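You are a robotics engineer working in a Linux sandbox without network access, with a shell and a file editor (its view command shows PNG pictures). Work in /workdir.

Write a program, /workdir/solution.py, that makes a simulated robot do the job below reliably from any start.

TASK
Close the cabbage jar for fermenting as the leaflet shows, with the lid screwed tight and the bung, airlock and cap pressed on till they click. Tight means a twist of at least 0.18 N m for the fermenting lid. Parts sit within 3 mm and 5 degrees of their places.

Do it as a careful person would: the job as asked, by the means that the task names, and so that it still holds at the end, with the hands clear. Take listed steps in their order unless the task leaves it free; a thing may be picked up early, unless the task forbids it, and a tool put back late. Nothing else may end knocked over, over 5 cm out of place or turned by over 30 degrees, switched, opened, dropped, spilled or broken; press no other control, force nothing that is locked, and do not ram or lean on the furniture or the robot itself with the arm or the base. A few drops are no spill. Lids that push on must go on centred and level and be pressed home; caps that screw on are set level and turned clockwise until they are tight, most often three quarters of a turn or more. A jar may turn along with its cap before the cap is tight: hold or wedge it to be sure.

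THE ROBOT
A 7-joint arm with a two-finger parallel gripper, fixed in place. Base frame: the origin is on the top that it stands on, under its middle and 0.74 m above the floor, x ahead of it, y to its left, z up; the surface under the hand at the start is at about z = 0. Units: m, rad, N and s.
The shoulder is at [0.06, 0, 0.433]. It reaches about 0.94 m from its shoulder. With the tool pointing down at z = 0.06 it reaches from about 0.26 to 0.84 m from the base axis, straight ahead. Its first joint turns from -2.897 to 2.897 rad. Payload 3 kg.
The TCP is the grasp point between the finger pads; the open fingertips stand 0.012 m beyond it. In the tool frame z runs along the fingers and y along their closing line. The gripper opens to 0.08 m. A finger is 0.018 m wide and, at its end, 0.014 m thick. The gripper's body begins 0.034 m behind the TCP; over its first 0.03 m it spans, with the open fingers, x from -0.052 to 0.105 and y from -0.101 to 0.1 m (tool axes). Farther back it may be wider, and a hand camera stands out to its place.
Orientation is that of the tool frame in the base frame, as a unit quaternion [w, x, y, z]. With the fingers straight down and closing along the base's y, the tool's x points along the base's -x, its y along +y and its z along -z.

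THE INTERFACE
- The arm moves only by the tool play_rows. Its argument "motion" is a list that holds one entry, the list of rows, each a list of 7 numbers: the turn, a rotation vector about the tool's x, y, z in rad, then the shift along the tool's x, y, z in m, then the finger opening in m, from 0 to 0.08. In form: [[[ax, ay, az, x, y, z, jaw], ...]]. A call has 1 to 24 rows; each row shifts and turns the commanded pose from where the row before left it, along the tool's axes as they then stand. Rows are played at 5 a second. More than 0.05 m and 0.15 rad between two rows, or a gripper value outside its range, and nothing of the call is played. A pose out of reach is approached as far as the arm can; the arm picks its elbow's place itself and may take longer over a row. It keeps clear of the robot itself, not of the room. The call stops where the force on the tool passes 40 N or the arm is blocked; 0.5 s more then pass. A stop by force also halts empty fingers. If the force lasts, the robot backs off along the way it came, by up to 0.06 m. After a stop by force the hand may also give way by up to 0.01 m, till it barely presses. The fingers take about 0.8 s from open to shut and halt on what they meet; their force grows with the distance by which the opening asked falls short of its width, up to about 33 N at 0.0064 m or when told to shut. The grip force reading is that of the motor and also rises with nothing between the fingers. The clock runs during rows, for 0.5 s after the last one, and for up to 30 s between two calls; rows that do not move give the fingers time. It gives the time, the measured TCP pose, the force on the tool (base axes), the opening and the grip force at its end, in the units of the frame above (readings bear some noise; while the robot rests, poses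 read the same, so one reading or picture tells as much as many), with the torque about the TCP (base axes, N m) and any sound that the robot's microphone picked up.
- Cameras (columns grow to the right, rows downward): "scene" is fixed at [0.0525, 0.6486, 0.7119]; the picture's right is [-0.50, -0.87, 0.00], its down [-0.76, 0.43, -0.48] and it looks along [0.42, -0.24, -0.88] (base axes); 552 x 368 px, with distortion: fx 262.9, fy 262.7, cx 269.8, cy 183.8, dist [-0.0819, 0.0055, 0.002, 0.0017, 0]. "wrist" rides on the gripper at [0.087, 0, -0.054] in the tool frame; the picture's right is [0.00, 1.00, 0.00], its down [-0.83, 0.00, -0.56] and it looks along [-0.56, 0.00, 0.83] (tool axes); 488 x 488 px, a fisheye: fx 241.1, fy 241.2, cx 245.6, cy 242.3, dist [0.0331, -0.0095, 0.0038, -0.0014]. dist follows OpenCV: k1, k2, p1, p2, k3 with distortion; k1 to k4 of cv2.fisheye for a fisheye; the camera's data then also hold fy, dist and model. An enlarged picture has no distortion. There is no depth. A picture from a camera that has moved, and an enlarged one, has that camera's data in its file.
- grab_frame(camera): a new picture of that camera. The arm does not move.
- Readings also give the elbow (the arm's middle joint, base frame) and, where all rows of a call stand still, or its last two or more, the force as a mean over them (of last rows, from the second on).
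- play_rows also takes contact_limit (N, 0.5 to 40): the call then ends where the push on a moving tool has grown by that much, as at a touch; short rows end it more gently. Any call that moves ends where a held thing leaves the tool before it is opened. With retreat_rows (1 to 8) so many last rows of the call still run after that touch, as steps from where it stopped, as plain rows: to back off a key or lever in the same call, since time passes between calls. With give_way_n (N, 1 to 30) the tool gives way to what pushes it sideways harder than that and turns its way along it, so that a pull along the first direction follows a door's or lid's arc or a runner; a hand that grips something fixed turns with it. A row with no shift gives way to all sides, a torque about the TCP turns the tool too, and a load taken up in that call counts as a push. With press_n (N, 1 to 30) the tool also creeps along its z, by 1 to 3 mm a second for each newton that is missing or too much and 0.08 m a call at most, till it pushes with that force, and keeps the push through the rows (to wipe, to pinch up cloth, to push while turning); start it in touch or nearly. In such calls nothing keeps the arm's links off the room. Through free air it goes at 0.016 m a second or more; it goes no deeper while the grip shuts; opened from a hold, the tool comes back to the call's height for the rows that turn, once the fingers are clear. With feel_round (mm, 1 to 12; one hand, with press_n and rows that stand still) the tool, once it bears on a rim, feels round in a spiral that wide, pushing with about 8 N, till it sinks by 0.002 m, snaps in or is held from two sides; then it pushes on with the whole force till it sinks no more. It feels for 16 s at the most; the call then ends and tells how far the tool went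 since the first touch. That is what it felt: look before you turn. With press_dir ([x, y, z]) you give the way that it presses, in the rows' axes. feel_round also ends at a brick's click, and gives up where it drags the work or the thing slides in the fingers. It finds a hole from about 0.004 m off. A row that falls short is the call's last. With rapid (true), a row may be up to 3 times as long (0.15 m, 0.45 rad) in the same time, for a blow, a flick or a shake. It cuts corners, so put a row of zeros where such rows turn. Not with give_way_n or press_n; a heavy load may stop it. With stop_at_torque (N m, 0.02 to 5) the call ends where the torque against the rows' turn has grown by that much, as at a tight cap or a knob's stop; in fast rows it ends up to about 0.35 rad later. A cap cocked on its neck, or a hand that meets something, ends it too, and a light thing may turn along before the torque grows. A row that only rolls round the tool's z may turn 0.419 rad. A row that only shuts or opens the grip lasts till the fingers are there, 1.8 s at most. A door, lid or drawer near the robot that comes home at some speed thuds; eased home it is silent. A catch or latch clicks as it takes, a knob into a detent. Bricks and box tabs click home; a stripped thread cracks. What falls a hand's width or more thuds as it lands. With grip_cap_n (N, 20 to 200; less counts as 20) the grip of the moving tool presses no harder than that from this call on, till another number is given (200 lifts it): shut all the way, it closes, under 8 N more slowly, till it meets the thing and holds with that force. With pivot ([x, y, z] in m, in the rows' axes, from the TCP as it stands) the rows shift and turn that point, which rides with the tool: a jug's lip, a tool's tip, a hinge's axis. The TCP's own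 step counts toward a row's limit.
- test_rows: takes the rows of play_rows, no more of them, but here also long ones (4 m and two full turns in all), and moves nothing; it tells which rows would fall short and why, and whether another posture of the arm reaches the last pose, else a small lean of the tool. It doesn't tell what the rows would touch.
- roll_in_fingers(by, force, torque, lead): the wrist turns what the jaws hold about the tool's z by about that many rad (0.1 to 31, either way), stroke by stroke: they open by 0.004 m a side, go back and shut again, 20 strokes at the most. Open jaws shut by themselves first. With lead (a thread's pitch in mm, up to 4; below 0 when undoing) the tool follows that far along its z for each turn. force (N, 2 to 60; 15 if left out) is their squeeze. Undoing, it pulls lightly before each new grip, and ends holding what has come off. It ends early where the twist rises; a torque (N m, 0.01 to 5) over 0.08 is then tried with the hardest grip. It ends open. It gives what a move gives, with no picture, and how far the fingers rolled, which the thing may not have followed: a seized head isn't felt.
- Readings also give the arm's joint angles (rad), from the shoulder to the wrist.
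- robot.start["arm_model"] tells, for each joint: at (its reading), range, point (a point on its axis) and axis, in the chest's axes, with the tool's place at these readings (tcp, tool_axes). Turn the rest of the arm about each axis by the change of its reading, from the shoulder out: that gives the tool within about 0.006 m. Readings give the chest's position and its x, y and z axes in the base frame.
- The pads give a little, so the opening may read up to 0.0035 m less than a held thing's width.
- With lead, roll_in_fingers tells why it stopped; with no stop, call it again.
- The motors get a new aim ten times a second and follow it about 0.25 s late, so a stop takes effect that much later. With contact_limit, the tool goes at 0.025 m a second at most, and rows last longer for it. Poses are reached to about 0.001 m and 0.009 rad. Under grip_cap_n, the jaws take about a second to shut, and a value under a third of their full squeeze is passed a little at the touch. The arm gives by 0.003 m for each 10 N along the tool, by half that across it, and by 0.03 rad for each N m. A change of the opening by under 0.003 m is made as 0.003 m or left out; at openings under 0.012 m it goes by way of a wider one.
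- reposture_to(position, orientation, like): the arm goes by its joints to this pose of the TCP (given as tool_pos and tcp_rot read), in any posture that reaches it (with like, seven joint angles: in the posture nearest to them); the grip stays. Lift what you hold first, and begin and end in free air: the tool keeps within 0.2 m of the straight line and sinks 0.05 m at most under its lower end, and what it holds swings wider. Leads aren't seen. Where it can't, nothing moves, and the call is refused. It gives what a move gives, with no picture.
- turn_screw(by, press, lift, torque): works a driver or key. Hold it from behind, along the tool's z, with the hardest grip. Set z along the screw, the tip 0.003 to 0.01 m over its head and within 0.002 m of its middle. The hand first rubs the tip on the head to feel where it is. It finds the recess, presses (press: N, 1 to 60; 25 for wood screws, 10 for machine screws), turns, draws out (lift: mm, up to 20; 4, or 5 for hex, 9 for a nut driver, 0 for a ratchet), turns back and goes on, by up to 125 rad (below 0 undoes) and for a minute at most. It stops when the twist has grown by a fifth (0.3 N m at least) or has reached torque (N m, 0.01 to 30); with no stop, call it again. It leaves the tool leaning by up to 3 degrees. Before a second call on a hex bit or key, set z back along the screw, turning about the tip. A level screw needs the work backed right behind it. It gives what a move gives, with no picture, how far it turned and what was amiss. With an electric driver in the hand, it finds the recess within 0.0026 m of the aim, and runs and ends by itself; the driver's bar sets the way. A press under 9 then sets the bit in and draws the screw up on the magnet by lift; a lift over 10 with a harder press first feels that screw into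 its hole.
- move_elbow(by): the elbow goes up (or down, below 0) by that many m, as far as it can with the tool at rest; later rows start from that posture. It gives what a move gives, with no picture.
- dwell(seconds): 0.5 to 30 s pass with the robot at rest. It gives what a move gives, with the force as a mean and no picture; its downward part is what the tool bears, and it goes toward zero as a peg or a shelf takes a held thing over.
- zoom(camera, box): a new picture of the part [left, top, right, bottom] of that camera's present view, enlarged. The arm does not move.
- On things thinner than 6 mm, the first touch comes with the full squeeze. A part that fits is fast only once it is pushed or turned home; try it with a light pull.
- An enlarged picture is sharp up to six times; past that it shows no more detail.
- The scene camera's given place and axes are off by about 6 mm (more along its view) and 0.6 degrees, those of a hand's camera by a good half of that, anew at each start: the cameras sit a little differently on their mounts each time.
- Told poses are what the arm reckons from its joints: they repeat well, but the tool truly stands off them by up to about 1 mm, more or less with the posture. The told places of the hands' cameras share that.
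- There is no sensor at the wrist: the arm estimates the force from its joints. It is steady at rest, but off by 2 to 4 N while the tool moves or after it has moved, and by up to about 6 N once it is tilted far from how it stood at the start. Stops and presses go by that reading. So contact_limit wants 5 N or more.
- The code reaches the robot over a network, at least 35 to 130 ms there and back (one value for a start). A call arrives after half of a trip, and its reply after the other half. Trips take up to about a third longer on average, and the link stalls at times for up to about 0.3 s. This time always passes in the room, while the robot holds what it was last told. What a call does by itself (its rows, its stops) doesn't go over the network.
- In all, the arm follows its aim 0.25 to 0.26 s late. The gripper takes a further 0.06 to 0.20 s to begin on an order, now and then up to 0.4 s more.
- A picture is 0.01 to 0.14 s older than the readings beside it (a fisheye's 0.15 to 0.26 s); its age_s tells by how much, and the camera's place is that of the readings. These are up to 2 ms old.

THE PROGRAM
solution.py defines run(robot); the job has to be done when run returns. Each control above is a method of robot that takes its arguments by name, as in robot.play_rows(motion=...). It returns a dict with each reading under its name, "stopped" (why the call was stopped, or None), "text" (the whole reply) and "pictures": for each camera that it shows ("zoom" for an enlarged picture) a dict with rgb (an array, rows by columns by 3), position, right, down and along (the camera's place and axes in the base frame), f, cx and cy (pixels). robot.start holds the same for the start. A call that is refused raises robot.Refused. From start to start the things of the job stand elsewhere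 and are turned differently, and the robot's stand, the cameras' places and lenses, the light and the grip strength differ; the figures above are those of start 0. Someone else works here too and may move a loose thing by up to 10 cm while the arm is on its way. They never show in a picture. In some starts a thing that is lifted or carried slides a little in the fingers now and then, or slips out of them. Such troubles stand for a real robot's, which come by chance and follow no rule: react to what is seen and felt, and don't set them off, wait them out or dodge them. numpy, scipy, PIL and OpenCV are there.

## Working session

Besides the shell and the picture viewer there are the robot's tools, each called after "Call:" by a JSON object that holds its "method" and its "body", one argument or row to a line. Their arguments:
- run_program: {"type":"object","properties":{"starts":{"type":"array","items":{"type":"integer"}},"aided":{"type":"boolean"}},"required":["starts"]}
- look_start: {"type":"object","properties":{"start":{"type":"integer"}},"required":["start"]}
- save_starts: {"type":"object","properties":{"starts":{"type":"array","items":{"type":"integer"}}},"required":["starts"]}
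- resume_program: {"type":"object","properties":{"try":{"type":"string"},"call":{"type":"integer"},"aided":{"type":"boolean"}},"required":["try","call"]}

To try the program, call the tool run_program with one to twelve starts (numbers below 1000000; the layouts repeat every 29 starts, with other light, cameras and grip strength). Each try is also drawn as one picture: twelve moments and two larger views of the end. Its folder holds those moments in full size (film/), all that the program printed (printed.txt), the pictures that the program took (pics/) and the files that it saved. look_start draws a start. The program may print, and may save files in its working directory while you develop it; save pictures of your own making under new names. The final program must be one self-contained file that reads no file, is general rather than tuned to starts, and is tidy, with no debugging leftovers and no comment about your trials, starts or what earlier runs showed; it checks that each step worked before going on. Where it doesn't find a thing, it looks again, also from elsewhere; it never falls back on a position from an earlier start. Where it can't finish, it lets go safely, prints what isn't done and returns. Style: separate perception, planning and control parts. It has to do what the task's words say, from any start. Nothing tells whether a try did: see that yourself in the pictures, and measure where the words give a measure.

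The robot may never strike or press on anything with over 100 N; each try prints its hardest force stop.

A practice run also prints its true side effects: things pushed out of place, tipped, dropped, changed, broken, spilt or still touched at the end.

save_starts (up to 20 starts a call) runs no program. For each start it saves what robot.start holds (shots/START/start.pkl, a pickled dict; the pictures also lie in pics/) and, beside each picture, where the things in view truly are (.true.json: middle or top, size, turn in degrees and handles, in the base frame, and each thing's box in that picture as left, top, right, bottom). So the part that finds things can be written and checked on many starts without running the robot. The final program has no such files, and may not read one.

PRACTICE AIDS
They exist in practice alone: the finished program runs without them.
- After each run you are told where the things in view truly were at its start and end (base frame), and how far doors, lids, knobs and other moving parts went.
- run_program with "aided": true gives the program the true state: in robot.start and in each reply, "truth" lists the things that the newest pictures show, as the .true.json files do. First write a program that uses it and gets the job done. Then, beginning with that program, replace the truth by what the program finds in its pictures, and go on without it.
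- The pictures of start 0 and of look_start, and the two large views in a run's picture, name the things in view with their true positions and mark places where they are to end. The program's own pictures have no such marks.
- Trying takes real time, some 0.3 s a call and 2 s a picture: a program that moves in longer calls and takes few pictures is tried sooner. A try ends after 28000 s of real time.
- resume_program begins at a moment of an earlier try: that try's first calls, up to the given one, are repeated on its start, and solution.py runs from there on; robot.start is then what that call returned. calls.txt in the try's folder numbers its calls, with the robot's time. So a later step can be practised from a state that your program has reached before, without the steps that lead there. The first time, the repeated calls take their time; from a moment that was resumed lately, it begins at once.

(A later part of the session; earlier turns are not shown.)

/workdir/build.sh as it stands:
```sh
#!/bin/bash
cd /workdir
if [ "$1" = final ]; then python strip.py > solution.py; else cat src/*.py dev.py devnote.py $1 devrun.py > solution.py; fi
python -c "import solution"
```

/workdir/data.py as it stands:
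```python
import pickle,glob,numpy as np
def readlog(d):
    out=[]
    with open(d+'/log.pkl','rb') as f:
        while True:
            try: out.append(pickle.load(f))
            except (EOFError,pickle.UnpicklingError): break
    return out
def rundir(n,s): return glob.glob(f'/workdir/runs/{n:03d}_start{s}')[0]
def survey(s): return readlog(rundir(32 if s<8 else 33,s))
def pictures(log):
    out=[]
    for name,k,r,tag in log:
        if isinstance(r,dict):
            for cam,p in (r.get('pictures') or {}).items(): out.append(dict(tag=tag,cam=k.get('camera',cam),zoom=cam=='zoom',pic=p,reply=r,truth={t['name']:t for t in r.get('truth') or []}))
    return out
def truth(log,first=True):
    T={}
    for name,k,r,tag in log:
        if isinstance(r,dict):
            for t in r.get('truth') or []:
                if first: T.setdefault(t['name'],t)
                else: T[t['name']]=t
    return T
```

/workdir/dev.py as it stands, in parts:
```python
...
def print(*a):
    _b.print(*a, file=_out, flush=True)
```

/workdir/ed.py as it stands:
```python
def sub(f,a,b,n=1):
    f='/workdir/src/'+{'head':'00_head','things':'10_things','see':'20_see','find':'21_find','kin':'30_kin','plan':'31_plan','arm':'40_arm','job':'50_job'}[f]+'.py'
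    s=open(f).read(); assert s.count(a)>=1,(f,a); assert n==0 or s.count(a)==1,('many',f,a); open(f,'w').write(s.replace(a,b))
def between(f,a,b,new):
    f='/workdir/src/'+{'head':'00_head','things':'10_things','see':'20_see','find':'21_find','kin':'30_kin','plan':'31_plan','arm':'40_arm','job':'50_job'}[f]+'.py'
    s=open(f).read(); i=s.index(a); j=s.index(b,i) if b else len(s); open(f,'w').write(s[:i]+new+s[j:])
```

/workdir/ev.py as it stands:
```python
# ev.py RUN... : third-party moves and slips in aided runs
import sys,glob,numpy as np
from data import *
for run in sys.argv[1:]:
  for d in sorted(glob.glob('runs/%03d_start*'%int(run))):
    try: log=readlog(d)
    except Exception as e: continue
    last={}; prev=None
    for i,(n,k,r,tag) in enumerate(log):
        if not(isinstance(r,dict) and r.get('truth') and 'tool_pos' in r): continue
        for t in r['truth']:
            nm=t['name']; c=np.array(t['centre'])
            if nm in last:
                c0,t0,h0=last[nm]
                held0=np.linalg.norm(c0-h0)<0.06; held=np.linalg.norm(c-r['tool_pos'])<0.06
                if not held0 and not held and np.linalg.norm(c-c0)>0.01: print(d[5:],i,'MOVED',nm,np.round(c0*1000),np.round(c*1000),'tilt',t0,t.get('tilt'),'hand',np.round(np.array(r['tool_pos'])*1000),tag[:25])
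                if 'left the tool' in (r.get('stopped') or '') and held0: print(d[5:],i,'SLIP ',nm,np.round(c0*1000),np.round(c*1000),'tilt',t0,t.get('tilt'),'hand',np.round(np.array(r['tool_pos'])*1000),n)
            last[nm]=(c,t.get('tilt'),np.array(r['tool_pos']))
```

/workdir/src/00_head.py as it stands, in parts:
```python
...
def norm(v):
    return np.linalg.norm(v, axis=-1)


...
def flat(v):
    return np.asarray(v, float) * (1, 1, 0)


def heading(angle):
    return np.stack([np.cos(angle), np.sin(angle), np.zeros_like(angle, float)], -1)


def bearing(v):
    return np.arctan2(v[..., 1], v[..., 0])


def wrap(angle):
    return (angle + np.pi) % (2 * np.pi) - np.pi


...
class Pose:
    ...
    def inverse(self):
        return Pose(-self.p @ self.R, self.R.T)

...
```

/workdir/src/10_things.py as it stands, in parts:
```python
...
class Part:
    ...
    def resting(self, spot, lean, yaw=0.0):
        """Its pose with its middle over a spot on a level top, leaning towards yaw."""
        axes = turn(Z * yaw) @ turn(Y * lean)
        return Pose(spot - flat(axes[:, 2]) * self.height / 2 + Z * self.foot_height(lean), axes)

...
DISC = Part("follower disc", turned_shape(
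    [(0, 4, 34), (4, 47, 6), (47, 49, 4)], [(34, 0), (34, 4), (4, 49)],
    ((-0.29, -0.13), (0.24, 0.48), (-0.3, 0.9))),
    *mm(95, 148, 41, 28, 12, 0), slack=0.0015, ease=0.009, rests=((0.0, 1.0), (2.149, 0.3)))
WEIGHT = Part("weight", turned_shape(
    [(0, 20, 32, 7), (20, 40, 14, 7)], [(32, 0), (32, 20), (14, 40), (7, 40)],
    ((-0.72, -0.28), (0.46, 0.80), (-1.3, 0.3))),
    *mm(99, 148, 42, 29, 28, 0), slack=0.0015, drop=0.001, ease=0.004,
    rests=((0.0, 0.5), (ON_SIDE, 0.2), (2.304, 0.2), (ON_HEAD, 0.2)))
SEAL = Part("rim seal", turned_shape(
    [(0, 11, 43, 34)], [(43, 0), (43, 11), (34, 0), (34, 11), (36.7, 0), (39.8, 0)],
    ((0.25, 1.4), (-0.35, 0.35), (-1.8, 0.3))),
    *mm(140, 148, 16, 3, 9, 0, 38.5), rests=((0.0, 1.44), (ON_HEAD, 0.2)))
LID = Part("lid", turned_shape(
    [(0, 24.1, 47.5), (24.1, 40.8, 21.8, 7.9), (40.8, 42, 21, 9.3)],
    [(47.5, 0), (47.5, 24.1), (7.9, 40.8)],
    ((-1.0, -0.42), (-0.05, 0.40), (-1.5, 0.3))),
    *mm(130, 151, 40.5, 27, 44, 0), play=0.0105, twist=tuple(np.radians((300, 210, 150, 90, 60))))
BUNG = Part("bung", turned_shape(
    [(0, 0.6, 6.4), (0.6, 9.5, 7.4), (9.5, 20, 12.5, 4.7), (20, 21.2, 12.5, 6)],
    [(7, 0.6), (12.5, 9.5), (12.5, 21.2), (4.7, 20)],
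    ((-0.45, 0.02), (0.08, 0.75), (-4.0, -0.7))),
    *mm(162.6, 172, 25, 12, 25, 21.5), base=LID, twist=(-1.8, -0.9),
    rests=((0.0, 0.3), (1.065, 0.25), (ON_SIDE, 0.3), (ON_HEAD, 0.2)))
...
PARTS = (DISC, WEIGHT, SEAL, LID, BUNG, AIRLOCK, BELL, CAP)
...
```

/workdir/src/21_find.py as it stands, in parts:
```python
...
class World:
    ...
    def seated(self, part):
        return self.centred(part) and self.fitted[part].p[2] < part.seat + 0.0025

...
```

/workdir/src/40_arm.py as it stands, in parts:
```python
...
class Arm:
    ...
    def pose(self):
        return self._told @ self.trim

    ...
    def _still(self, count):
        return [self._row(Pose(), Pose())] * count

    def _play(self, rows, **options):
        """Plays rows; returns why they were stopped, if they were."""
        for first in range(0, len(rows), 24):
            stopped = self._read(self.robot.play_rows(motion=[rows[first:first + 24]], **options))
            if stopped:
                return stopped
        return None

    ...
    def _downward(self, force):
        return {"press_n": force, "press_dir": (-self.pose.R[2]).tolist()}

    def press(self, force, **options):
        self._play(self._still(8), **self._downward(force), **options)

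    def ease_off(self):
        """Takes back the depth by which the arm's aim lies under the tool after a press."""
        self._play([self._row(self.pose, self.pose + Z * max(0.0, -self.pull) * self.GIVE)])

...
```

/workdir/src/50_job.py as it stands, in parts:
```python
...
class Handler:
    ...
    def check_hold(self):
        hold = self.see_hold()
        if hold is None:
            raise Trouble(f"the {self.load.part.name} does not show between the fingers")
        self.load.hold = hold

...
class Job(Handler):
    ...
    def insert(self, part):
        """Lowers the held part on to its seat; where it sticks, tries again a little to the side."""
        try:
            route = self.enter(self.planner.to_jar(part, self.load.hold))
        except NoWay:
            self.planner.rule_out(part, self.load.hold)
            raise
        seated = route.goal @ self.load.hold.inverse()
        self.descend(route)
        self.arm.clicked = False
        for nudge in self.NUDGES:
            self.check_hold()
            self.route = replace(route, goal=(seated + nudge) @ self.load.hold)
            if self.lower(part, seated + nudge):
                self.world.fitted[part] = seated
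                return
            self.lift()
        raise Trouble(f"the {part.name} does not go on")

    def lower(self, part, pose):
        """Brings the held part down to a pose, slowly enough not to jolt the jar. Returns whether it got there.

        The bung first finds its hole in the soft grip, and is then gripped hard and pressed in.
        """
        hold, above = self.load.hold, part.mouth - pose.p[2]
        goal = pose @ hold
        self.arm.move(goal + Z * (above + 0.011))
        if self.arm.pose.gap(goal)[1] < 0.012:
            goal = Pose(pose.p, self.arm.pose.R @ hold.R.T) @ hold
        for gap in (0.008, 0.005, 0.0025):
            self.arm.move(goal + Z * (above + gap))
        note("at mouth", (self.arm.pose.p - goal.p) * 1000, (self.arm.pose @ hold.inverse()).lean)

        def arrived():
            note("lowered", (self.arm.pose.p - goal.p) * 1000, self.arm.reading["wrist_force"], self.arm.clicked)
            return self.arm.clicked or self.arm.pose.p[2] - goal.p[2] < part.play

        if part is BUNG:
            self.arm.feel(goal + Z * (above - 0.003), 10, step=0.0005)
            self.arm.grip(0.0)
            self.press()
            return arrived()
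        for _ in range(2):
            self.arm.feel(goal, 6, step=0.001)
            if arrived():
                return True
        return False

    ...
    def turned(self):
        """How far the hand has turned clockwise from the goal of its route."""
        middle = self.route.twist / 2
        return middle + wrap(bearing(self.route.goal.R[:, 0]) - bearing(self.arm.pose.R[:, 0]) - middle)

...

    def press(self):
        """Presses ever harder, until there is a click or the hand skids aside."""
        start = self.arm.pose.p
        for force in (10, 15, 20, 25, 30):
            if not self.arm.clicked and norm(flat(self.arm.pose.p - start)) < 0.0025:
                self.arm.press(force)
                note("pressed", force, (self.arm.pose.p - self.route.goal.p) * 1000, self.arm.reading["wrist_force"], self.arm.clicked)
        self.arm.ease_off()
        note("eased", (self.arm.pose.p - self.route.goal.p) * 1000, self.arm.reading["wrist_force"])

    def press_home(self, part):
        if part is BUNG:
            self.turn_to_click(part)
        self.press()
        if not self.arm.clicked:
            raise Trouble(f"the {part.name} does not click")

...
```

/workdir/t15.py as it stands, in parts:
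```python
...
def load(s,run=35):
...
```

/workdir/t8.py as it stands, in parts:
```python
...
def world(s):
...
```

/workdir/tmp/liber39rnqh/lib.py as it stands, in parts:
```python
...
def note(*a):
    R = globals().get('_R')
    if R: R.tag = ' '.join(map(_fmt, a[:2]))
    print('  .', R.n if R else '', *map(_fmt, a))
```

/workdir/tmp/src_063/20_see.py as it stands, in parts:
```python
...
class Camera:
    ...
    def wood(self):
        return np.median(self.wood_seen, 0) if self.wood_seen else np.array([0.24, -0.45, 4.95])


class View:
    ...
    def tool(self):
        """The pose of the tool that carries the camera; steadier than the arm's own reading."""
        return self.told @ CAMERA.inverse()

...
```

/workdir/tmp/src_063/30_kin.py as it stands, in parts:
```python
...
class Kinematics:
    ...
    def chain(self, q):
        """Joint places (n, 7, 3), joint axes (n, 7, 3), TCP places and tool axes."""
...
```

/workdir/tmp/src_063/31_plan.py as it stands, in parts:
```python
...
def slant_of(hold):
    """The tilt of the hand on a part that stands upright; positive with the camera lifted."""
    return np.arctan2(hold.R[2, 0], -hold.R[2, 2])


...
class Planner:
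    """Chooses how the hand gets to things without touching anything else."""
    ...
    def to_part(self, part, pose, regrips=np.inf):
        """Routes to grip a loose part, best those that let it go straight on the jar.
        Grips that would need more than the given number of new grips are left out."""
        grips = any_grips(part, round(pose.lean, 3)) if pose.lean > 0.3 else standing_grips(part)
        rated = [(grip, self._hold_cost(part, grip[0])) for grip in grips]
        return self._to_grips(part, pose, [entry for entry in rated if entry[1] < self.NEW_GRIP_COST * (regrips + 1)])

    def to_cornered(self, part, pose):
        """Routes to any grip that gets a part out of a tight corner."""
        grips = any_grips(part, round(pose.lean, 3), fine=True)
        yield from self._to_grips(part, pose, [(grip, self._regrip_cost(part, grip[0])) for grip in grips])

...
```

```bash
cd /workdir && cat src/21_find.py
```

```text
def best(fits, least):
    """The fit with the highest score, if that is at least the given one."""
    return max((fit for fit in fits if fit.score >= least), key=lambda fit: fit.score, default=None)


def find_holder(view):
    """The jar's holder, sought around every patch of shredded cabbage."""
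    fits = []
    for place, _ in blobs(view, KRAUT, 0.08, 0.008, wood_around=0):
        for yaw in np.arange(4) * np.pi / 8:
            guess = Pose(flat(place), turn(Z * yaw))
            fits.append(match([view], HOLDER, guess, on_table(0.012, 0.15), screens=GLASS.at(guess)))
    return best([fit for fit in fits if fit.share > 0.25], 0.42)


def sighting(view, shape, guess, spread, **options):
    """A shape's outline, the pixels where the view shows it, and their weights; or None."""
    fit = match([view], shape, guess, spread, **options)
    if fit.edges < 0.5:
        return None
    outline = Outline(view, shape, fit.pose, options.get("screens", ()))
    offset, contrast = view.find_edges(outline.pixels, outline.normals, 2)
    return outline, outline.pixels + offset[:, None] * outline.normals, np.clip(contrast / 8, 0, 1)


def calibrate(holder, holder_views, open_hand_views):
    """Fits the hand camera's mounting error and the holder's pose together, to the holder from
    different sides and to the finger pads. Returns the holder's pose, or None if they disagree."""
    far = [sighting(view, HOLDER, holder, (0.006, 0.006, 0.004, 0.015, 0.015, 0.03), screens=GLASS.at(holder))
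           for view in holder_views]
    near = [sighting(view.unscreened(), OPEN_PADS, view.tool, (0.003, 0.003, 0.005, 0.01, 0.01, 0.01), axes=view.told.R)
            for view in open_hand_views]
    far, near = list(filter(None, far)), list(filter(None, near))
    if len(far) < 2 or not near:
        return None
    spread = np.r_[0.003, 0.003, 0.005, [0.006] * 3, 0.02, 0.02, 0.001, 0.1]

    def holder_at(state):
        return holder.turned(Z * state[9]) + state[6:9]

    def misses(state, sightings):
        return np.concatenate([
            ((outline.view.project(pose @ outline.points, state[:6]) - seen) * outline.normals).sum(1) * weight
            for outline, seen, weight in sightings
            for pose in [holder_at(state) if sightings is far else outline.view.tool]])

    state = least_squares(lambda s: np.r_[misses(s * spread, far), misses(s * spread, near), 0.5 * s],
                          np.zeros(10), loss="soft_l1", f_scale=0.5).x * spread
    note("calibrated", len(far), len(near), [np.median(abs(misses(state, group))) for group in (far, near)])
    if max(np.median(abs(misses(state, group))) for group in (far, near)) > 0.8:
        return None
    holder_views[0].camera.error = state[:6]
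    return holder_at(state)


def is_round(lean):
    """Whether a part at this lean looks the same from all sides."""
    return np.sin(lean) < 0.3


def seeker(view, part, pose, spread, screens):
    """A matcher for a part that has slid on the table by about spread."""
    yaw_spread = 0 if is_round(pose.lean) else min(0.3, 60 * spread)
    return Matcher([view], part.shape, pose, on_table(spread, yaw_spread), pivot=part.middle(pose), screens=screens)


def follow(view, part, pose, spread, screens=()):
    """Finds a part on the table again, within about spread of where it was."""
    return seeker(view, part, pose, spread, screens).search().refine().result()


def fit_rests(view, part, spot, rests, screens, yaw=0.0):
    """Fits of a part near a spot, for each of the given ways of resting there."""
    fits = []
    for lean, _ in rests:
        yaws = (0.0,) if is_round(lean) else yaw + np.arange(8) * np.pi / 4
        seekers = [seeker(view, part, part.resting(spot, lean, angle), 0.2 * part.radius + 0.004, screens).search()
                   for angle in yaws]
        fits += [matcher.refine().result() for matcher in sorted(seekers, key=lambda matcher: -matcher.merit)[:3]]
    return fits


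def rated(view, part, pose, screens):
    """How well a part fits at a pose, allowing for small errors in the camera's place."""
    slack = (0.001, 0.001, 0.001, 0.015, 0.015, 0.015)
    fit = Matcher([view], part.shape, pose, slack, pivot=part.middle(pose), screens=screens).refine().result()
    return replace(fit, pose=pose)


def find_part(view, part, rests, screens, level):
    """Every place where the view seems to show the part: on the table, or on a top at a higher level."""
    area = 0.0022 if part is AIRLOCK else np.pi * (part.radius ** 2 - 0.6 * part.offset ** 2)
    rise = min(part.height / 2, 0.017)
    fits = [best(fit_rests(view, part, place - Z * rise, rests, screens, yaw), 0.45)
            for place, yaw in blobs(view, part.shape.colour, level + rise, area, wood_around=0.0 if level else 0.3)
            if view.shows(place, screens) and (not level or distance(screens, place - Z * (rise + 0.001)) < 0)]
    return [fit for fit in fits if fit and fit.share > 0.4]


def find_block(view):
    """The drying block, sought around every small dark spot that could be one of its holes."""
    fits = []
    for place, _ in blobs(view, SHADOW, 0.022, 0.00015):
        for yaw in np.arange(16) * np.pi / 8:
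            guess = Pose(flat(place) + 0.035 * heading(yaw), turn(Z * yaw))
            fits.append(Matcher([view], BLOCK, guess, on_table(0.001, 0.12), pivot=place).search())
    fits = sorted(fits, key=lambda matcher: -matcher.merit)[:3]
    fits = [matcher.refine().result() for matcher in fits]
    return next((fit.pose for fit in fits if fit.share > 0.6 and fit.edges > 0.9), None)


class TableTop:
    """A plan of the places where some view showed bare wood."""

    CELL, HALF = 0.01, 110

    def __init__(self):
        ticks = np.arange(-self.HALF, self.HALF + 1) * self.CELL
        self.cells = np.stack([*np.meshgrid(ticks, ticks), np.zeros((len(ticks),) * 2)], -1)
        self.wood = np.zeros(self.cells.shape[:2], np.float32)

    def add(self, view):
        self.wood = np.maximum(self.wood, sample(view.likeness(WOOD, 1), view.project(self.cells)))

    def _read(self, plan, points):
        return sample(plan, points[..., :2] / self.CELL + self.HALF)

    def bare(self, points):
        return self._read(self.wood, points)

    def room(self, points):
        """The distance from each point to the nearest place that was not seen bare."""
        return self._read(np.float32(ndimage.distance_transform_edt(self.wood > 0.4) * self.CELL), points)

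    def edge(self, place, way):
        """A pose on the edge of the table that lies roughly this way from a place; x points outwards."""
        cells, marks = self.cells[self.wood > 0.5] - place, np.arange(0, 0.4, self.CELL)
        yaws = bearing(way) + np.linspace(-0.6, 0.6, 61)
        counts = np.array([np.histogram(cells @ heading(yaw), marks)[0] for yaw in yaws], float)
        drops = ndimage.correlate1d(counts, (1, 1, 1, -1, -1, -1), mode="nearest")
        i, j = np.unravel_index(drops.argmax(), drops.shape)
        return Pose(place + marks[j] * heading(yaws[i]), turn(Z * yaws[i]))

    def doubt_reader(self):
        """A function that gives 1 for low points over wide patches that were not seen bare."""
        covered = ndimage.binary_opening(self.wood < 0.4, np.ones((8, 8)))
        plan = ndimage.binary_dilation(covered, iterations=3).astype(np.float32)
        return lambda points: self._read(plan, points) * (points[..., 2] < 0.16)


def find_leaflet(views, table):
    """The leaflet: paper colour on its face, no wood under it, and wood around its foot."""
    across, up = np.meshgrid(np.linspace(-0.19, 0.19, 7), np.linspace(0.05, 0.95, 4))
    face = np.stack([across, 0.0965 * (up - 1), 0.265 * up], -1).reshape(-1, 3)
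    ends = [(side * 0.23, y, 0) for side in (-1, 1) for y in (-0.08, -0.04, 0, 0.04)]
    apron = np.r_[[(x, -0.115, 0) for x in across[0]], ends]

    def score(states):
        axes = turn(states[:, 2:] * Z).transpose(0, 2, 1)
        on_face, around = (points @ axes + flat(states)[:, None] for points in (face, apron))
        paper, count = 0, 8
        for view in views:
            pixels = view.project(on_face)
            paper = paper + sample(view.likeness(LEAFLET.colour, 2) - view.likeness(WOOD, 2), pixels).sum(1)
            count = count + view.contains(pixels).sum(1)
        return 0.5 * paper / count + table.bare(around).mean(1) - table.bare(flat(on_face)).mean(1)

    random = np.random.default_rng(0)
    states = random.uniform((-0.9, -0.9, -np.pi), (0.9, 0.9, np.pi), (150000, 3))
    foot, front = flat(states), 0.13 * heading(states[:, 2] - np.pi / 2)
    states = states[(table.bare(foot + front) > 0.5) & (table.bare(foot + 0.5 * front) < 0.5)]
    for step in 0.03 * 0.6 ** np.arange(6):
        if not len(states):
            return None
        states = states[np.argsort(-score(states))[:20]]
        states = np.r_[states, np.repeat(states, 40, 0) + random.normal(size=(40 * len(states), 3)) * (step, step, 4 * step)]
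    state = states[score(states).argmax()]
    guess = Pose(flat(state), turn(Z * state[2]))
    fits = [match([view], LEAFLET, guess, on_table(0.008, 0.03)) for view in views]
    fit = best([fit for fit in fits if fit.share > 0.4], 0.35)
    return fit.pose if fit else guess if score(state[None])[0] > 0.7 else None


def find_clutter(view, table, shape):
    """The bowl by its level rim, or the head of cabbage by a rim that faces the eye."""
    radius, _, height = shape.lines[0][0][0]
    face = turned_shape([(-1, 0, 1000 * radius)], [(1000 * radius, 0)], shape.colour)
    places = table.cells[::2, ::2][ndimage.maximum_filter(table.wood, 11)[::2, ::2] > 0.5] + Z * height
    sight = unit(view.eye - places)
    axes = turn(unit(np.cross(Z, sight)) * np.arccos(sight[:, 2:]) * (shape is CABBAGE))
    ring = face.lines[0][0][::3] @ axes.transpose(0, 2, 1)
    score = sum(weight * sample(view.likeness(shape.colour, 1), view.project(places[:, None] + size * ring)).mean(1)
                for size, weight in ((0.4, 1), (0.85, 1), (1.2, -1)))
    score *= view.shows(places) & (sight[:, 2] > 0.45)
    fits = [match([view], face, Pose(places[i], axes[i]), on_table(0.015)) for i in np.argsort(-score)[:2]]
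    return best([fit for fit in fits if fit.share > 0.6 and fit.edges > 0.55], 0.47)


def find_in_hand(view, part, hold, gripped):
    """The tool's pose in the frame of the part between its fingers, or None if the part is gone.
    The bung shrinks in the grip, which must not be taken for distance."""
    tool, sway, squashed = view.tool, 0.04 if part.offset else 0.01, gripped and part is BUNG
    spread = (0.0003 if squashed else 0.003, 0.0005 if gripped else 0.002, 0.003, sway, 0.08, sway)
    fits = {scale: match([view], part.shape.narrowed(scale), tool @ hold.inverse(), spread, axes=tool.R, pivot=tool.p)
            for scale in ((1.0, 0.96, 0.92) if squashed else (1.0,))}
    fit = fits[max(fits, key=lambda scale: fits[scale].edges + scale / 2)]
    note("in hand", part.name, fit, "shift", (tool.local(fit.pose.p) - hold.inverse().p) * 1000, "turn", np.degrees(turn_vector(tool.R.T @ fit.pose.R @ hold.R)))
    return fit.pose.inverse() @ tool if fit.edges > 0.45 else None


def find_on_jar(views, part, seat):
    """The pose of a part at or somewhat above its seat, from views from different sides."""
    spread = (0.0012, 0.0012, 0.0012, 0.02, 0.02, 0)
    fit = match(views, part.shape, seat, spread)
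    note("on jar", part.name, fit, seat.inverse() @ fit.pose)
    if fit.score < 0.6:
        rises = np.arange(0.006, part.mouth - part.seat + 0.006, 0.006)
        fit = best([match(views, part.shape, seat + Z * rise, (0.0036, 0.0036, 0.0036, sway, sway, 0))
                    for rise in rises for sway in (0.06, 0.25)], fit.score + 0.08) or fit
        note("on jar, wider", part.name, fit, seat.inverse() @ fit.pose)
    return fit.pose if fit.edges > 0.4 and fit.colour > 0.15 else None


class World:
    """What is known about the things on the table."""

    def __init__(self):
        self.holder = self.neck = self.leaflet = self.block = self.wall = None
        self.clutter = {}  # the fit from the nearest view, for the bowl and the cabbage
        self.loose, self.last_seen, self.fitted = {}, {}, {}
        self.mistakes = {part: [] for part in PARTS}  # poses at which a part was thought to be, in vain
        self.table = TableTop()

    def fixtures(self):
        placed = [(LEAFLET, self.leaflet), (BLOCK, self.block), (HOLDER, self.holder), (WALL, self.wall)]
        placed += [(shape, Pose(flat(fit.pose.p))) for shape, fit in self.clutter.items()]
        return STAND + [solid for shape, pose in placed if pose for solid in shape.at(pose)]

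    def jar(self):
        stack = [solid for part, pose in self.fitted.items() for solid in part.shape.at(pose)]
        return GLASS.at(self.holder) + stack if self.holder else []

    def obstacles(self, but=None):
        return self.fixtures() + [solid for part, pose in self.loose.items() if part is not but
                                  for solid in part.shape.at(pose)]

    def screens(self):
        return self.fixtures() + self.jar()

    def levels(self):
        """The heights of the tops that a falling part can land on."""
        lid = [LID.seat + solid.pose.p[2] + solid.half[2] for solid in LID.shape.solids[::2]]
        return [0.0, 0.022, 0.03, 0.1] + lid * (LID in self.fitted)

    def forget(self, part):
        self.mistakes[part].append(self.loose.pop(part))

    def seat(self, part):
        """Where the part belongs: upright, on the axis of the part that carries it."""
        below = self.fitted.get(part.base)
        place = below @ (Z * part.base.height) if below else self.neck.p
        return Pose(place).at_height(part.seat)

    def see_neck(self, views):
        """Measures the jar's own axis; the jar has some play in its holder."""
        guess = Pose(flat(self.holder.p))
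        fit = match(views, NECK, guess, (0.001, 0.001, 0.0005, 0, 0, 0))
        note("neck", fit, guess.inverse() @ fit.pose)
        self.neck = fit.pose if fit.edges > 0.35 else self.neck or guess

    def centred(self, part):
        """Whether a part on the jar stands upright on its axis, at most its play too high."""
        pose, seat = self.fitted[part], self.seat(part)
        return norm(flat(pose.p - seat.p)) < part.slack and pose.lean < 0.06 and pose.p[2] - seat.p[2] < part.play

    def seated(self, part):
        return self.centred(part) and self.fitted[part].p[2] < part.seat + 0.0025

    def study(self, views, wanted):
        """Takes in wide views: drops what is no longer in its place, and seeks what is missing.
        Returns whether any part or obstacle turned out to be elsewhere."""
        before = [*self.loose.values(), *(fit.pose for fit in self.clutter.values())]
        for view in views:
            self.table.add(view)
            self._verify(view)
        self._seek_fixtures(views)
        for part in wanted:
            rests, levels = (part.rests, self.levels()) if part in self.last_seen else (part.rests[:1], [0.0])
            pose = self.loose.get(part) or self._locate(views, part, rests, levels)
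            if pose:
                self.loose[part] = self.last_seen[part] = pose
        return before != [*self.loose.values(), *(fit.pose for fit in self.clutter.values())]

    def _seek_fixtures(self, views):
        self.leaflet = self.leaflet or find_leaflet(views, self.table)
        if self.leaflet:
            place, across = self.leaflet.p, self.leaflet.R[:, 1]
            self.wall = self.table.edge(place, across * np.sign(across @ (place - self.holder.p)))
        for view in views:
            self.block = self.block or find_block(view)
            for shape in (BOWL, CABBAGE):
                fit, known = find_clutter(view, self.table, shape), self.clutter.get(shape)
                if fit and (not known or fit.pixel < 0.8 * known.pixel):
                    note("clutter", shape is CABBAGE, fit, fit.pose)
                    self.clutter[shape] = fit

    def _locate(self, views, part, rests, levels):
        """The pose where the views best agree that the part rests, or None."""
        def same(a, b):
            return norm(a.p - b.p) < 0.02 and abs(a.lean - b.lean) < 0.1

        screens, others, places = self.screens(), self.obstacles(but=part), []
        fits = [fit for view in views for level in levels for fit in find_part(view, part, rests, screens, level)]
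        for fit in sorted(fits, key=lambda fit: fit.pixel):
            if distance(others, part.middle(fit.pose)) > 0 and not any(same(fit.pose, other.pose) for other in places):
                places.append(fit)
        for fit in places:
            seen = [fit] + [follow(view, part, fit.pose, 0.006, screens) for view in views
                            if view.shows(part.middle(fit.pose), screens)]
            fit.edges, fit.colour = np.average([(other.edges, other.colour) for other in seen], 0,
                                               [other.share / other.pixel for other in seen])
            fit.edges -= 0.2 * sum(same(fit.pose, mistake) for mistake in self.mistakes[part])
        fit = best(places, 0.48)
        note("located", part.name, fit, fit and fit.pose, len(places))
        return fit and fit.pose

    def _verify(self, view):
        for part, pose in list(self.loose.items()):
            screens = self.obstacles(but=part) + self.jar()
            if view.pixel_size(pose.p) < 0.0026 and Outline(view, part.shape, pose, screens).share > 0.8:
                fit = follow(view, part, pose, 0.003, screens)
                if fit.score < 0.35:
                    note("gone", part.name, fit)
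                    self.forget(part)

    def look_again(self, view, part):
        """The exact pose of a loose part from a close view, or None if it is no longer there."""
        pose, screens = self.loose[part], self.screens()
        same = follow(view, part, pose, 0.005, screens)
        others = fit_rests(view, part, part.spot(same.pose), part.rests, screens)
        same, *others = (rated(view, part, fit.pose, screens) for fit in [same] + others)
        note("close look", part.name, same, *["%.1f" % fit.pose.lean + _fmt(fit) for fit in others if fit.score > 0.5])
        fit = best(others, same.score + 0.03) or same
        if fit.edges < 0.6:
            return self.forget(part)
        self.loose[part] = fit.pose
        return fit.pose
```

```bash
cd /workdir && cp -r src tmp/src_064 && cat ed.py && cat > tmp/e1.py <<'EOF'
import sys; sys.path.insert(0,'/workdir')
from ed import *
sub('arm', '''        """Takes back the depth by which the arm's aim lies under the tool after a press."""
''', '''        """Lets a press fade, and takes back the depth by which the arm's aim still lies under the tool."""
        self.press(4)
''')
sub('arm', '''    def press(self, force, **options):
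        self._play(self._still(8), **self._downward(force), **options)
''', '''    def press(self, force):
        self._play(self._still(8), **self._downward(force))
''')
between('job', '''    def press(self):''', '''    def press_home(self, part):''', '''    def press(self, most=30, floor=0.0):
        """Presses ever harder, until there is a click, the hand is down at the floor height, or it skids aside."""
        start, force = self.arm.pose.p, 5
        while (force < most and not self.arm.clicked and self.arm.pose.p[2] > floor
               and norm(flat(self.arm.pose.p - start)) < 0.0025):
            force += 5
            self.arm.press(force)
            note("pressed", force, (self.arm.pose.p - self.route.goal.p) * 1000, self.arm.reading["wrist_force"], self.arm.clicked)
        if force > 5:
            self.arm.ease_off()
            note("eased", (self.arm.pose.p - self.route.goal.p) * 1000, self.arm.reading["wrist_force"])

''')
sub('job', '''            self.press()
            return arrived()''', '''            self.press(20, goal.p[2] + 0.001)
            return arrived()''')
sub('job', '''        for nudge in self.NUDGES:
            self.check_hold()
            self.route = replace(route, goal=(seated + nudge) @ self.load.hold)
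            if self.lower(part, seated + nudge):''', '''        for nudge, swing in zip(self.NUDGES, itertools.cycle((0.0, np.pi / 4 * (part is BUNG)))):
            self.check_hold()
            self.route = replace(route, goal=(seated + nudge) @ self.load.hold)
            if self.lower(part, seated.turned(Z * swing) + nudge):''')
sub('job', '''where it sticks, tries again a little to the side."""''', '''where it sticks, tries again a little to the side.
        The bung goes in more easily at some turns than at others, so it is also turned between tries."""''')
EOF
python tmp/e1.py && sed -n '/def press(self, most/,/def turn_to_click/p' src/50_job.py && python ev.py 63 64 2>&1 | tail -40
```

```text
def sub(f,a,b,n=1):
    f='/workdir/src/'+{'head':'00_head','things':'10_things','see':'20_see','find':'21_find','kin':'30_kin','plan':'31_plan','arm':'40_arm','job':'50_job'}[f]+'.py'
    s=open(f).read(); assert s.count(a)>=1,(f,a); assert n==0 or s.count(a)==1,('many',f,a); open(f,'w').write(s.replace(a,b))
def between(f,a,b,new):
    f='/workdir/src/'+{'head':'00_head','things':'10_things','see':'20_see','find':'21_find','kin':'30_kin','plan':'31_plan','arm':'40_arm','job':'50_job'}[f]+'.py'
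    s=open(f).read(); i=s.index(a); j=s.index(b,i) if b else len(s); open(f,'w').write(s[:i]+new+s[j:])
    def press(self, most=30, floor=0.0):
        """Presses ever harder, until there is a click, the hand is down at the floor height, or it skids aside."""
        start, force = self.arm.pose.p, 5
        while (force < most and not self.arm.clicked and self.arm.pose.p[2] > floor
               and norm(flat(self.arm.pose.p - start)) < 0.0025):
            force += 5
            self.arm.press(force)
            note("pressed", force, (self.arm.pose.p - self.route.goal.p) * 1000, self.arm.reading["wrist_force"], self.arm.clicked)
        if force > 5:
            self.arm.ease_off()
            note("eased", (self.arm.pose.p - self.route.goal.p) * 1000, self.arm.reading["wrist_force"])

    def press_home(self, part):
        if part is BUNG:
            self.turn_to_click(part)
        self.press()
        if not self.arm.clicked:
            raise Trouble(f"the {part.name} does not click")

    def turn_to_click(self, part):
063_start10 38 SLIP  follower disc [ 85. 274.  25.] [ 86. 281.  25.] tilt 0 0 hand [ 85. 286.  95.] play_rows
063_start10 293 SLIP  rubber bung [297. -67.  11.] [297. -66.  11.] tilt 0 0 hand [297. -66.  26.] play_rows
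063_start11 41 SLIP  follower disc [871.  85. 325.] [722. 223.  25.] tilt 0 0 hand [722. 156. 388.] reposture_to
063_start2 149 MOVED fermenting lid [684. 139.  21.] [707. 129.  21.] tilt 0 0 hand [683. 138.  95.] route [cost 0.82 goal [68
063_start2 150 MOVED fermenting lid [707. 129.  21.] [773. 101.  21.] tilt 0 0 hand [683. 138.  95.] route [cost 0.82 goal [68
063_start2 164 MOVED kraut mixing bowl [955. 163.  63.] [964. 166.  69.] tilt 0 10 hand [773. 102.  75.] correction 0.002493
063_start2 168 MOVED kraut mixing bowl [958. 170.  80.] [993. 182.  63.] tilt 30 0 hand [773. 102.  95.] gripped lid
063_start2 216 SLIP  rubber bung [404. -94.  11.] [404. -95.  11.] tilt 0 0 hand [404. -94.  27.] play_rows
063_start2 216 SLIP  airlock [ 449. -117.   17.] [ 449. -117.   17.] tilt 90 90 hand [404. -94.  27.] play_rows
063_start9 198 SLIP  rubber bung [339. 125.  11.] [339. 125.  21.] tilt 0 0 hand [339. 124.  35.] play_rows
064_start30 243 SLIP  airlock [368. 138.  62.] [387. 148. 245.] tilt 113 112 hand [365. 145. 255.] play_rows
064_start30 245 MOVED airlock [265. 177.  22.] [278. 174.  17.] tilt 66 90 hand [372. 150. 342.] gripped airlock
064_start30 290 SLIP  airlock [335. 429.  55.] [332. 429.  20.] tilt 91 89 hand [353. 419. 177.] play_rows
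064_start32 105 MOVED rim seal [747. 467.   6.] [789. 513.   6.] tilt 0 0 hand [740. 424.  71.] route [cost 2.55 goal [75
064_start33 33 MOVED follower disc [312. 397.  25.] [359. 441.  25.] tilt 0 0 hand [311. 396.  96.] route [cost 0.81 goal [31
064_start33 232 SLIP  rubber bung [121. 493.  11.] [121. 493.  11.] tilt 0 0 hand [120. 492.  25.] play_rows
064_start33 263 SLIP  rim seal [256. 260. 146.] [256. 260. 146.] tilt 0 0 hand [255. 261. 188.] play_rows
064_start33 263 SLIP  fermenting lid [255. 261. 151.] [255. 261. 151.] tilt 0 0 hand [255. 261. 188.] play_rows
064_start33 263 SLIP  rubber bung [254. 260. 173.] [255. 260. 174.] tilt 1 1 hand [255. 261. 188.] play_rows
064_start34 278 SLIP  rim seal [ 110. -399.  146.] [ 110. -399.  146.] tilt 0 0 hand [ 110. -399.  197.] play_rows
064_start34 278 SLIP  fermenting lid [ 110. -400.  151.] [ 110. -400.  151.] tilt 0 0 hand [ 110. -399.  197.] play_rows
064_start34 278 SLIP  rubber bung [ 110. -400.  182.] [ 108. -401.  183.] tilt 1 14 hand [ 110. -399.  197.] play_rows
064_start35 270 SLIP  rim seal [399.  39. 146.] [399.  39. 146.] tilt 0 0 hand [399.  39. 196.] play_rows
064_start35 270 SLIP  fermenting lid [400.  39. 151.] [400.  39. 151.] tilt 0 0 hand [399.  39. 196.] play_rows
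064_start35 270 SLIP  rubber bung [400.  39. 181.] [400.  39. 181.] tilt 2 2 hand [399.  39. 196.] play_rows
064_start37 75 SLIP  stoneware weight [416. 346.  75.] [419. 341.  20.] tilt 0 0 hand [416. 347. 325.] play_rows
064_start37 167 SLIP  fermenting lid [671. 316.  21.] [676. 313.  21.] tilt 0 0 hand [672. 316.  94.] play_rows
```

```bash
cd /workdir && cat t8.py && ls shots | tr '\n' ' ' && ls tries 2>/dev/null | tail -20; ls
```

```text
from dv import *
from lib import _fmt
import pickle,os
def world(s):
    f=f'tmp/world{s}.pkl'
    log=survey(s); T=truth(log); w=World()
    if not os.path.exists(f):
        V=views(log); wide=[v for v in V if v.cam=='wrist' and not v.zoom]
        for v in wide: w.table.add(v)
        j=T['cabbage jar']; w.holder=Pose(flat(j['centre']),turn(Z*np.radians(j['yaw'])))
        a=w._locate(wide,AIRLOCK,AIRLOCK.rests[:1],[0.])
        pickle.dump((w.table.wood,bearing(a.axis)),open(f,'wb'))
    w.table.wood,ya=pickle.load(open(f,'rb'))
    tp=lambda n:Pose(flat(T[n]['centre']),turn(Z*np.radians(T[n]['yaw'])))
    w.holder,w.leaflet,w.block=tp('cabbage jar'),tp('leaflet'),tp('drying block'); w.neck=Pose(w.holder.p)
    place,across=w.leaflet.p,w.leaflet.R[:,1]; w.wall=w.table.edge(place,across*np.sign(across@(place-w.holder.p)))
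    for p in PARTS: w.loose[p]=p.resting(flat(T[NAME[p]]["centre"]),p.rests[0][0],ya*(p is AIRLOCK))
    return w,Kinematics(log[0][2])
if __name__=='__main__':
  for s in map(int,sys.argv[1:]):
    w,k=world(s); P=Planner(k,w); print('==',s,'jar r %.3f'%norm(w.holder.p-k.foot),[(lambda r:r and round(1000*norm(flat(r.goal.p-w.holder.p))))(next(P.over_jar(i),None)) for i in (1,0,-1)])
    for p in PARTS:
        t0=time.time(); pose=w.loose[p]; r=next(P.to_part(p,pose),None); t1=time.time()-t0
        line='%-7s r%.2f '%(p.name[-7:],norm(flat(pose.p)-k.foot))
        if r is None: print(line,'NO PICK',round(t1,1))
        else:
            hold=pose.inverse()@r.goal; line+='c%.1f t%.0f sk%.0f '%(r.cost,np.degrees(slant_of(r.goal)),np.degrees(np.arcsin(hold.R[2,1])))
            if not r.direct:
                r2=next(P.to_table(p,hold,r.opening),None); line+='REGRIP '+(str(np.round(r2.goal.p,2)) if r2 else 'NOWHERE')
                if r2:
                    pose=settled(p,r2.goal@hold.inverse()); r=next(P.to_part(p,pose)); hold=pose.inverse()@r.goal
            j=next(P.to_jar(p,hold),None)
            line+=' jar '+('c%.1f t%.0f tw%.1f'%(j.cost,np.degrees(slant_of(j.goal)),j.twist) if j else 'NONE')
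            if j and P.transit(r.posture,j.posture,np.r_[hand_points(0.04),load_points(p,hold)]) is None: line+=' NO TRANSIT'
            if not r.direct or r.cost>2.5 or (j and abs(slant_of(j.goal))>0.1) or 'NO' in line or 'REG' in line or p is AIRLOCK: print(line,'%.1fs %.1fs'%(t1,time.time()-t0))
        del w.loose[p]; w.fitted[p]=w.seat(p)
0 1 10 11 12 13 14 2 3 4 5 6 7 8 9 __pycache__
body.py
build.sh
collect.py
colstat.py
data.py
dev.py
dev.txt
devnote.py
devrun.py
dv.py
e1.py
e2.py
e3.py
e4.py
e5.py
e6.py
e7.py
e8.py
ed.py
ev.py
kin0.py
lg.py
lib0.py
meas.py
meas2.py
meas3.py
mkmeta.py
n.sh
part.sh
pics
prof.py
res.py
runs
sh.py
shots
show.py
solution.py
src
start0
stops.py
strip.py
t1.py
t10.py
t11.py
t12.py
t13.py
t14.py
t15.py
t16.py
t17.py
t18.py
t19.py
t2.py
t20.py
t21.py
t22.py
t23.py
t24.py
t25.py
t26.py
t27.py
t28.py
t29.py
t3.py
t30.py
t31.py
t32.py
t33.py
t34.py
t35.py
t36.py
t37.py
t38.py
t4.py
t40.py
t41.py
t42.py
t43.py
t44.py
t45.py
t46.py
t47.py
t48.py
t49.py
t5.py
t50.py
t6.py
t7.py
t8.py
t9.py
tmp
tools.py
top.py
tr.py
tr2.py
tr3.py
tr4.py
x1.py
x2.py
x3.py
x4.py
x5.py
x6.py
x7.py
x8.py
xs.py
```

```bash
cd /workdir && ./build.sh >/dev/null 2>&1; cat > t51.py <<'EOF'
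from t8 import *
rows=[]
for s in range(15):
    w,k=world(s)
    rows.append([norm(flat(w.loose[p].p)-k.foot) for p in PARTS])
    print(s,'jar %.2f'%norm(w.holder.p-k.foot),np.round(rows[-1],2), 'sh z', k.points[0][2].round(3), k.points[1].round(3))
print(np.max(rows,0))
# max stretch
q=np.random.default_rng(0).uniform(k.low,k.high,(200000,7)); pl,ax,tcp,tool=k.chain(q)
print('max reach',norm(tcp-pl[:,1]).max(), k.low,k.high)
print(k.points.round(3),k.axes.round(2),k.tool.p,k.rest)
EOF
python t51.py; python ev.py 5{0,1,2,3,4,5,6,7,8,9} 6{0,1,2,3,4} 2>/dev/null | grep MOVED | grep route
```

```text
0 jar 0.50 [0.6  0.81 0.79 0.48 0.35 0.52 0.41 0.43] sh z 0.433 [0.06  0.    0.433]
1 jar 0.43 [0.59 0.68 0.82 0.46 0.29 0.31 0.15 0.32] sh z 0.433 [0.06  0.    0.433]
2 jar 0.30 [0.29 0.42 0.6  0.64 0.36 0.42 0.19 0.29] sh z 0.433 [0.06  0.    0.433]
3 jar 0.47 [0.56 0.79 0.83 0.69 0.42 0.32 0.12 0.31] sh z 0.433 [0.06  0.    0.433]
4 jar 0.33 [0.47 0.44 0.71 0.59 0.23 0.17 0.27 0.37] sh z 0.433 [ 0.06  -0.     0.433]
5 jar 0.40 [0.53 0.57 0.59 0.82 0.31 0.23 0.31 0.28] sh z 0.433 [ 0.06  -0.     0.433]
6 jar 0.34 [0.24 0.79 0.38 0.64 0.31 0.36 0.34 0.34] sh z 0.433 [0.06  0.    0.433]
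7 jar 0.40 [0.36 0.61 0.8  0.64 0.29 0.18 0.35 0.24] sh z 0.433 [ 0.06  -0.     0.433]
8 jar 0.50 [0.75 0.5  0.84 0.69 0.36 0.3  0.52 0.23] sh z 0.433 [0.06  0.    0.433]
9 jar 0.38 [0.6  0.54 0.81 0.41 0.31 0.39 0.17 0.35] sh z 0.433 [0.06  0.    0.433]
10 jar 0.25 [0.28 0.55 0.44 0.58 0.25 0.3  0.29 0.22] sh z 0.433 [ 0.06  -0.     0.433]
11 jar 0.46 [0.84 0.61 0.58 0.75 0.41 0.41 0.33 0.3 ] sh z 0.433 [ 0.06  -0.     0.433]
12 jar 0.43 [0.57 0.84 0.75 0.59 0.4  0.31 0.21 0.28] sh z 0.433 [0.06  0.    0.433]
13 jar 0.39 [0.55 0.73 0.48 0.69 0.37 0.39 0.27 0.38] sh z 0.433 [0.06  0.    0.433]
14 jar 0.47 [0.57 0.57 0.78 0.66 0.4  0.18 0.36 0.34] sh z 0.433 [ 0.06  -0.     0.433]
[0.83717146 0.84048274 0.8377785  0.82288967 0.41895419 0.52258491
 0.51585425 0.42953476]
max reach 0.9442244968035574 [-2.86234 -1.72788 -2.86234  0.10472 -2.86234 -0.57596 -3.64774] [2.86234 1.72788 2.86234 3.16687 2.86234 3.12414 2.07694]
[[ 0.06  -0.     0.433]
 [ 0.06  -0.     0.433]
 [ 0.046 -0.02   0.748]
 [ 0.09   0.05   0.755]
 [ 0.261  0.325  0.532]
 [ 0.261  0.325  0.532]
 [ 0.307  0.399  0.425]] [[ 0.    0.    1.  ]
 [-0.82  0.57  0.  ]
 [-0.04 -0.06  1.  ]
 [-0.85  0.53 -0.  ]
 [ 0.36  0.58 -0.73]
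 [-0.85  0.53 -0.  ]
 [ 0.    0.   -1.  ]] [0.3074 0.3996 0.325 ] [ 0.96883 -0.07645  0.04782  2.46214  0.00524  0.75381  1.01247]
055_start4 79 MOVED rubber bung [121. 494.  11.] [150. 438.  12.] tilt 0 64 hand [122. 494.  81.] route [cost 0.97 goal [12
056_start7 105 MOVED rim seal [613. 582.   6.] [669. 516.   6.] tilt 0 0 hand [574. 565.  71.] route [cost 0.77 goal [57
056_start8 33 MOVED follower disc [634. 487.  25.] [687. 516.  25.] tilt 0 0 hand [635. 485.  96.] route [cost 0.64 goal [63
056_start8 34 MOVED follower disc [687. 516.  25.] [702. 524.  25.] tilt 0 0 hand [635. 485.  96.] route [cost 0.64 goal [63
056_start9 67 MOVED stoneware weight [556. 212.  20.] [587. 160.  20.] tilt 0 0 hand [556. 210.  97.] route [cost 0.69 goal [55
056_start9 68 MOVED stoneware weight [587. 160.  20.] [601. 137.  20.] tilt 0 0 hand [556. 210.  97.] route [cost 0.69 goal [55
056_start9 265 MOVED airlock [512. 396.  29.] [537. 413.  17.] tilt 94 90 hand [446. 352. 229.] route [cost 0.44 goal [44
057_start8 7 MOVED airlock bell [569. 117.  16.] [630. 151.  16.] tilt 1 0 hand [562.  93.  86.] route [cost 7.69 goal [56
058_start8 6 MOVED airlock bell [563. 114.  16.] [589. 128.  16.] tilt 0 0 hand [562.  93.  86.] route [cost 7.69 goal [56
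058_start8 7 MOVED airlock bell [589. 128.  16.] [630. 151.  16.] tilt 0 0 hand [562.  93.  86.] route [cost 7.69 goal [56
059_start10 107 MOVED follower disc [ 29. 387.  25.] [-19. 344.  25.] tilt 0 0 hand [ 28. 393.  96.] route [cost 2.19 goal [ 2
059_start12 254 MOVED airlock [398. -50.  17.] [323. -49.  17.] tilt 90 90 hand [405. -56.  71.] route [cost 4.33 goal [39
059_start9 241 MOVED airlock [ 277. -277.   17.] [ 258. -223.   17.] tilt 90 90 hand [ 279. -281.   70.] route [cost 3.12 goal [ 2
059_start9 276 MOVED airlock [406. 387.  43.] [409. 372.  40.] tilt 159 180 hand [439. 340.  87.] route [cost 0.46 goal [42
063_start2 149 MOVED fermenting lid [684. 139.  21.] [707. 129.  21.] tilt 0 0 hand [683. 138.  95.] route [cost 0.82 goal [68
063_start2 150 MOVED fermenting lid [707. 129.  21.] [773. 101.  21.] tilt 0 0 hand [683. 138.  95.] route [cost 0.82 goal [68
064_start32 105 MOVED rim seal [747. 467.   6.] [789. 513.   6.] tilt 0 0 hand [740. 424.  71.] route [cost 2.55 goal [75
064_start33 33 MOVED follower disc [312. 397.  25.] [359. 441.  25.] tilt 0 0 hand [311. 396.  96.] route [cost 0.81 goal [31
```

```bash
cd /workdir && cat > t52.py <<'EOF'
from t8 import *
w,k=world(3); w.leaflet=w.block=w.wall=None; w.loose={}
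w.table.wood[:]=1
for p in (DISC,WEIGHT,SEAL,LID):
    for r in np.arange(0.82,0.95,0.01):
        P=Planner(k,w); pose=p.resting(k.foot+r*heading(-0.3),0.0); t0=time.time()
        a=next(P.to_part(p,pose),None); kind='std'
        if not a: a=next(P.to_cornered(p,pose),None); kind='corner'
        if not a: print(p.name,'fails at %.2f'%r); break
        hold=pose.inverse()@a.goal
        print(p.name,'%.2f'%r,kind,'cost %.1f direct %s tilt %.0f yaw %.0f z %.3f'%(a.cost,a.direct,np.degrees(slant_of(a.goal)),np.degrees(wrap(bearing(a.goal.R[:,0])+0.3)),a.goal.p[2]),'%.1fs'%(time.time()-t0))
EOF
python t52.py
```

```text
follower disc 0.82 std cost 2.2 direct True tilt 17 yaw 2 z 0.043 0.9s
follower disc 0.83 std cost 2.3 direct True tilt 17 yaw 2 z 0.043 0.9s
follower disc 0.84 std cost 3.5 direct False tilt 30 yaw 2 z 0.044 0.9s
follower disc 0.85 std cost 3.7 direct False tilt 30 yaw 2 z 0.044 0.9s
follower disc fails at 0.86
weight 0.82 std cost 2.2 direct True tilt 17 yaw 2 z 0.044 0.8s
weight 0.83 std cost 2.3 direct True tilt 17 yaw 2 z 0.044 0.8s
weight 0.84 std cost 3.5 direct False tilt 30 yaw 2 z 0.045 0.8s
weight 0.85 std cost 3.6 direct False tilt 30 yaw 2 z 0.045 0.8s
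weight fails at 0.86
rim seal 0.82 std cost 1.8 direct True tilt 11 yaw -43 z 0.018 1.1s
rim seal 0.83 std cost 2.3 direct True tilt 17 yaw -43 z 0.018 1.1s
rim seal 0.84 std cost 2.8 direct True tilt -23 yaw -148 z 0.019 1.1s
rim seal 0.85 std cost 3.7 direct False tilt 30 yaw -28 z 0.019 1.0s
rim seal 0.86 std cost 4.5 direct False tilt 40 yaw 32 z 0.019 1.1s
rim seal fails at 0.87
lid 0.82 std cost 2.2 direct True tilt 17 yaw 2 z 0.042 1.9s
lid 0.83 std cost 2.4 direct True tilt 17 yaw 2 z 0.042 1.9s
lid 0.84 std cost 2.9 direct True tilt 23 yaw 2 z 0.043 1.9s
lid 0.85 std cost 3.7 direct False tilt 30 yaw 2 z 0.043 2.0s
lid fails at 0.86
```

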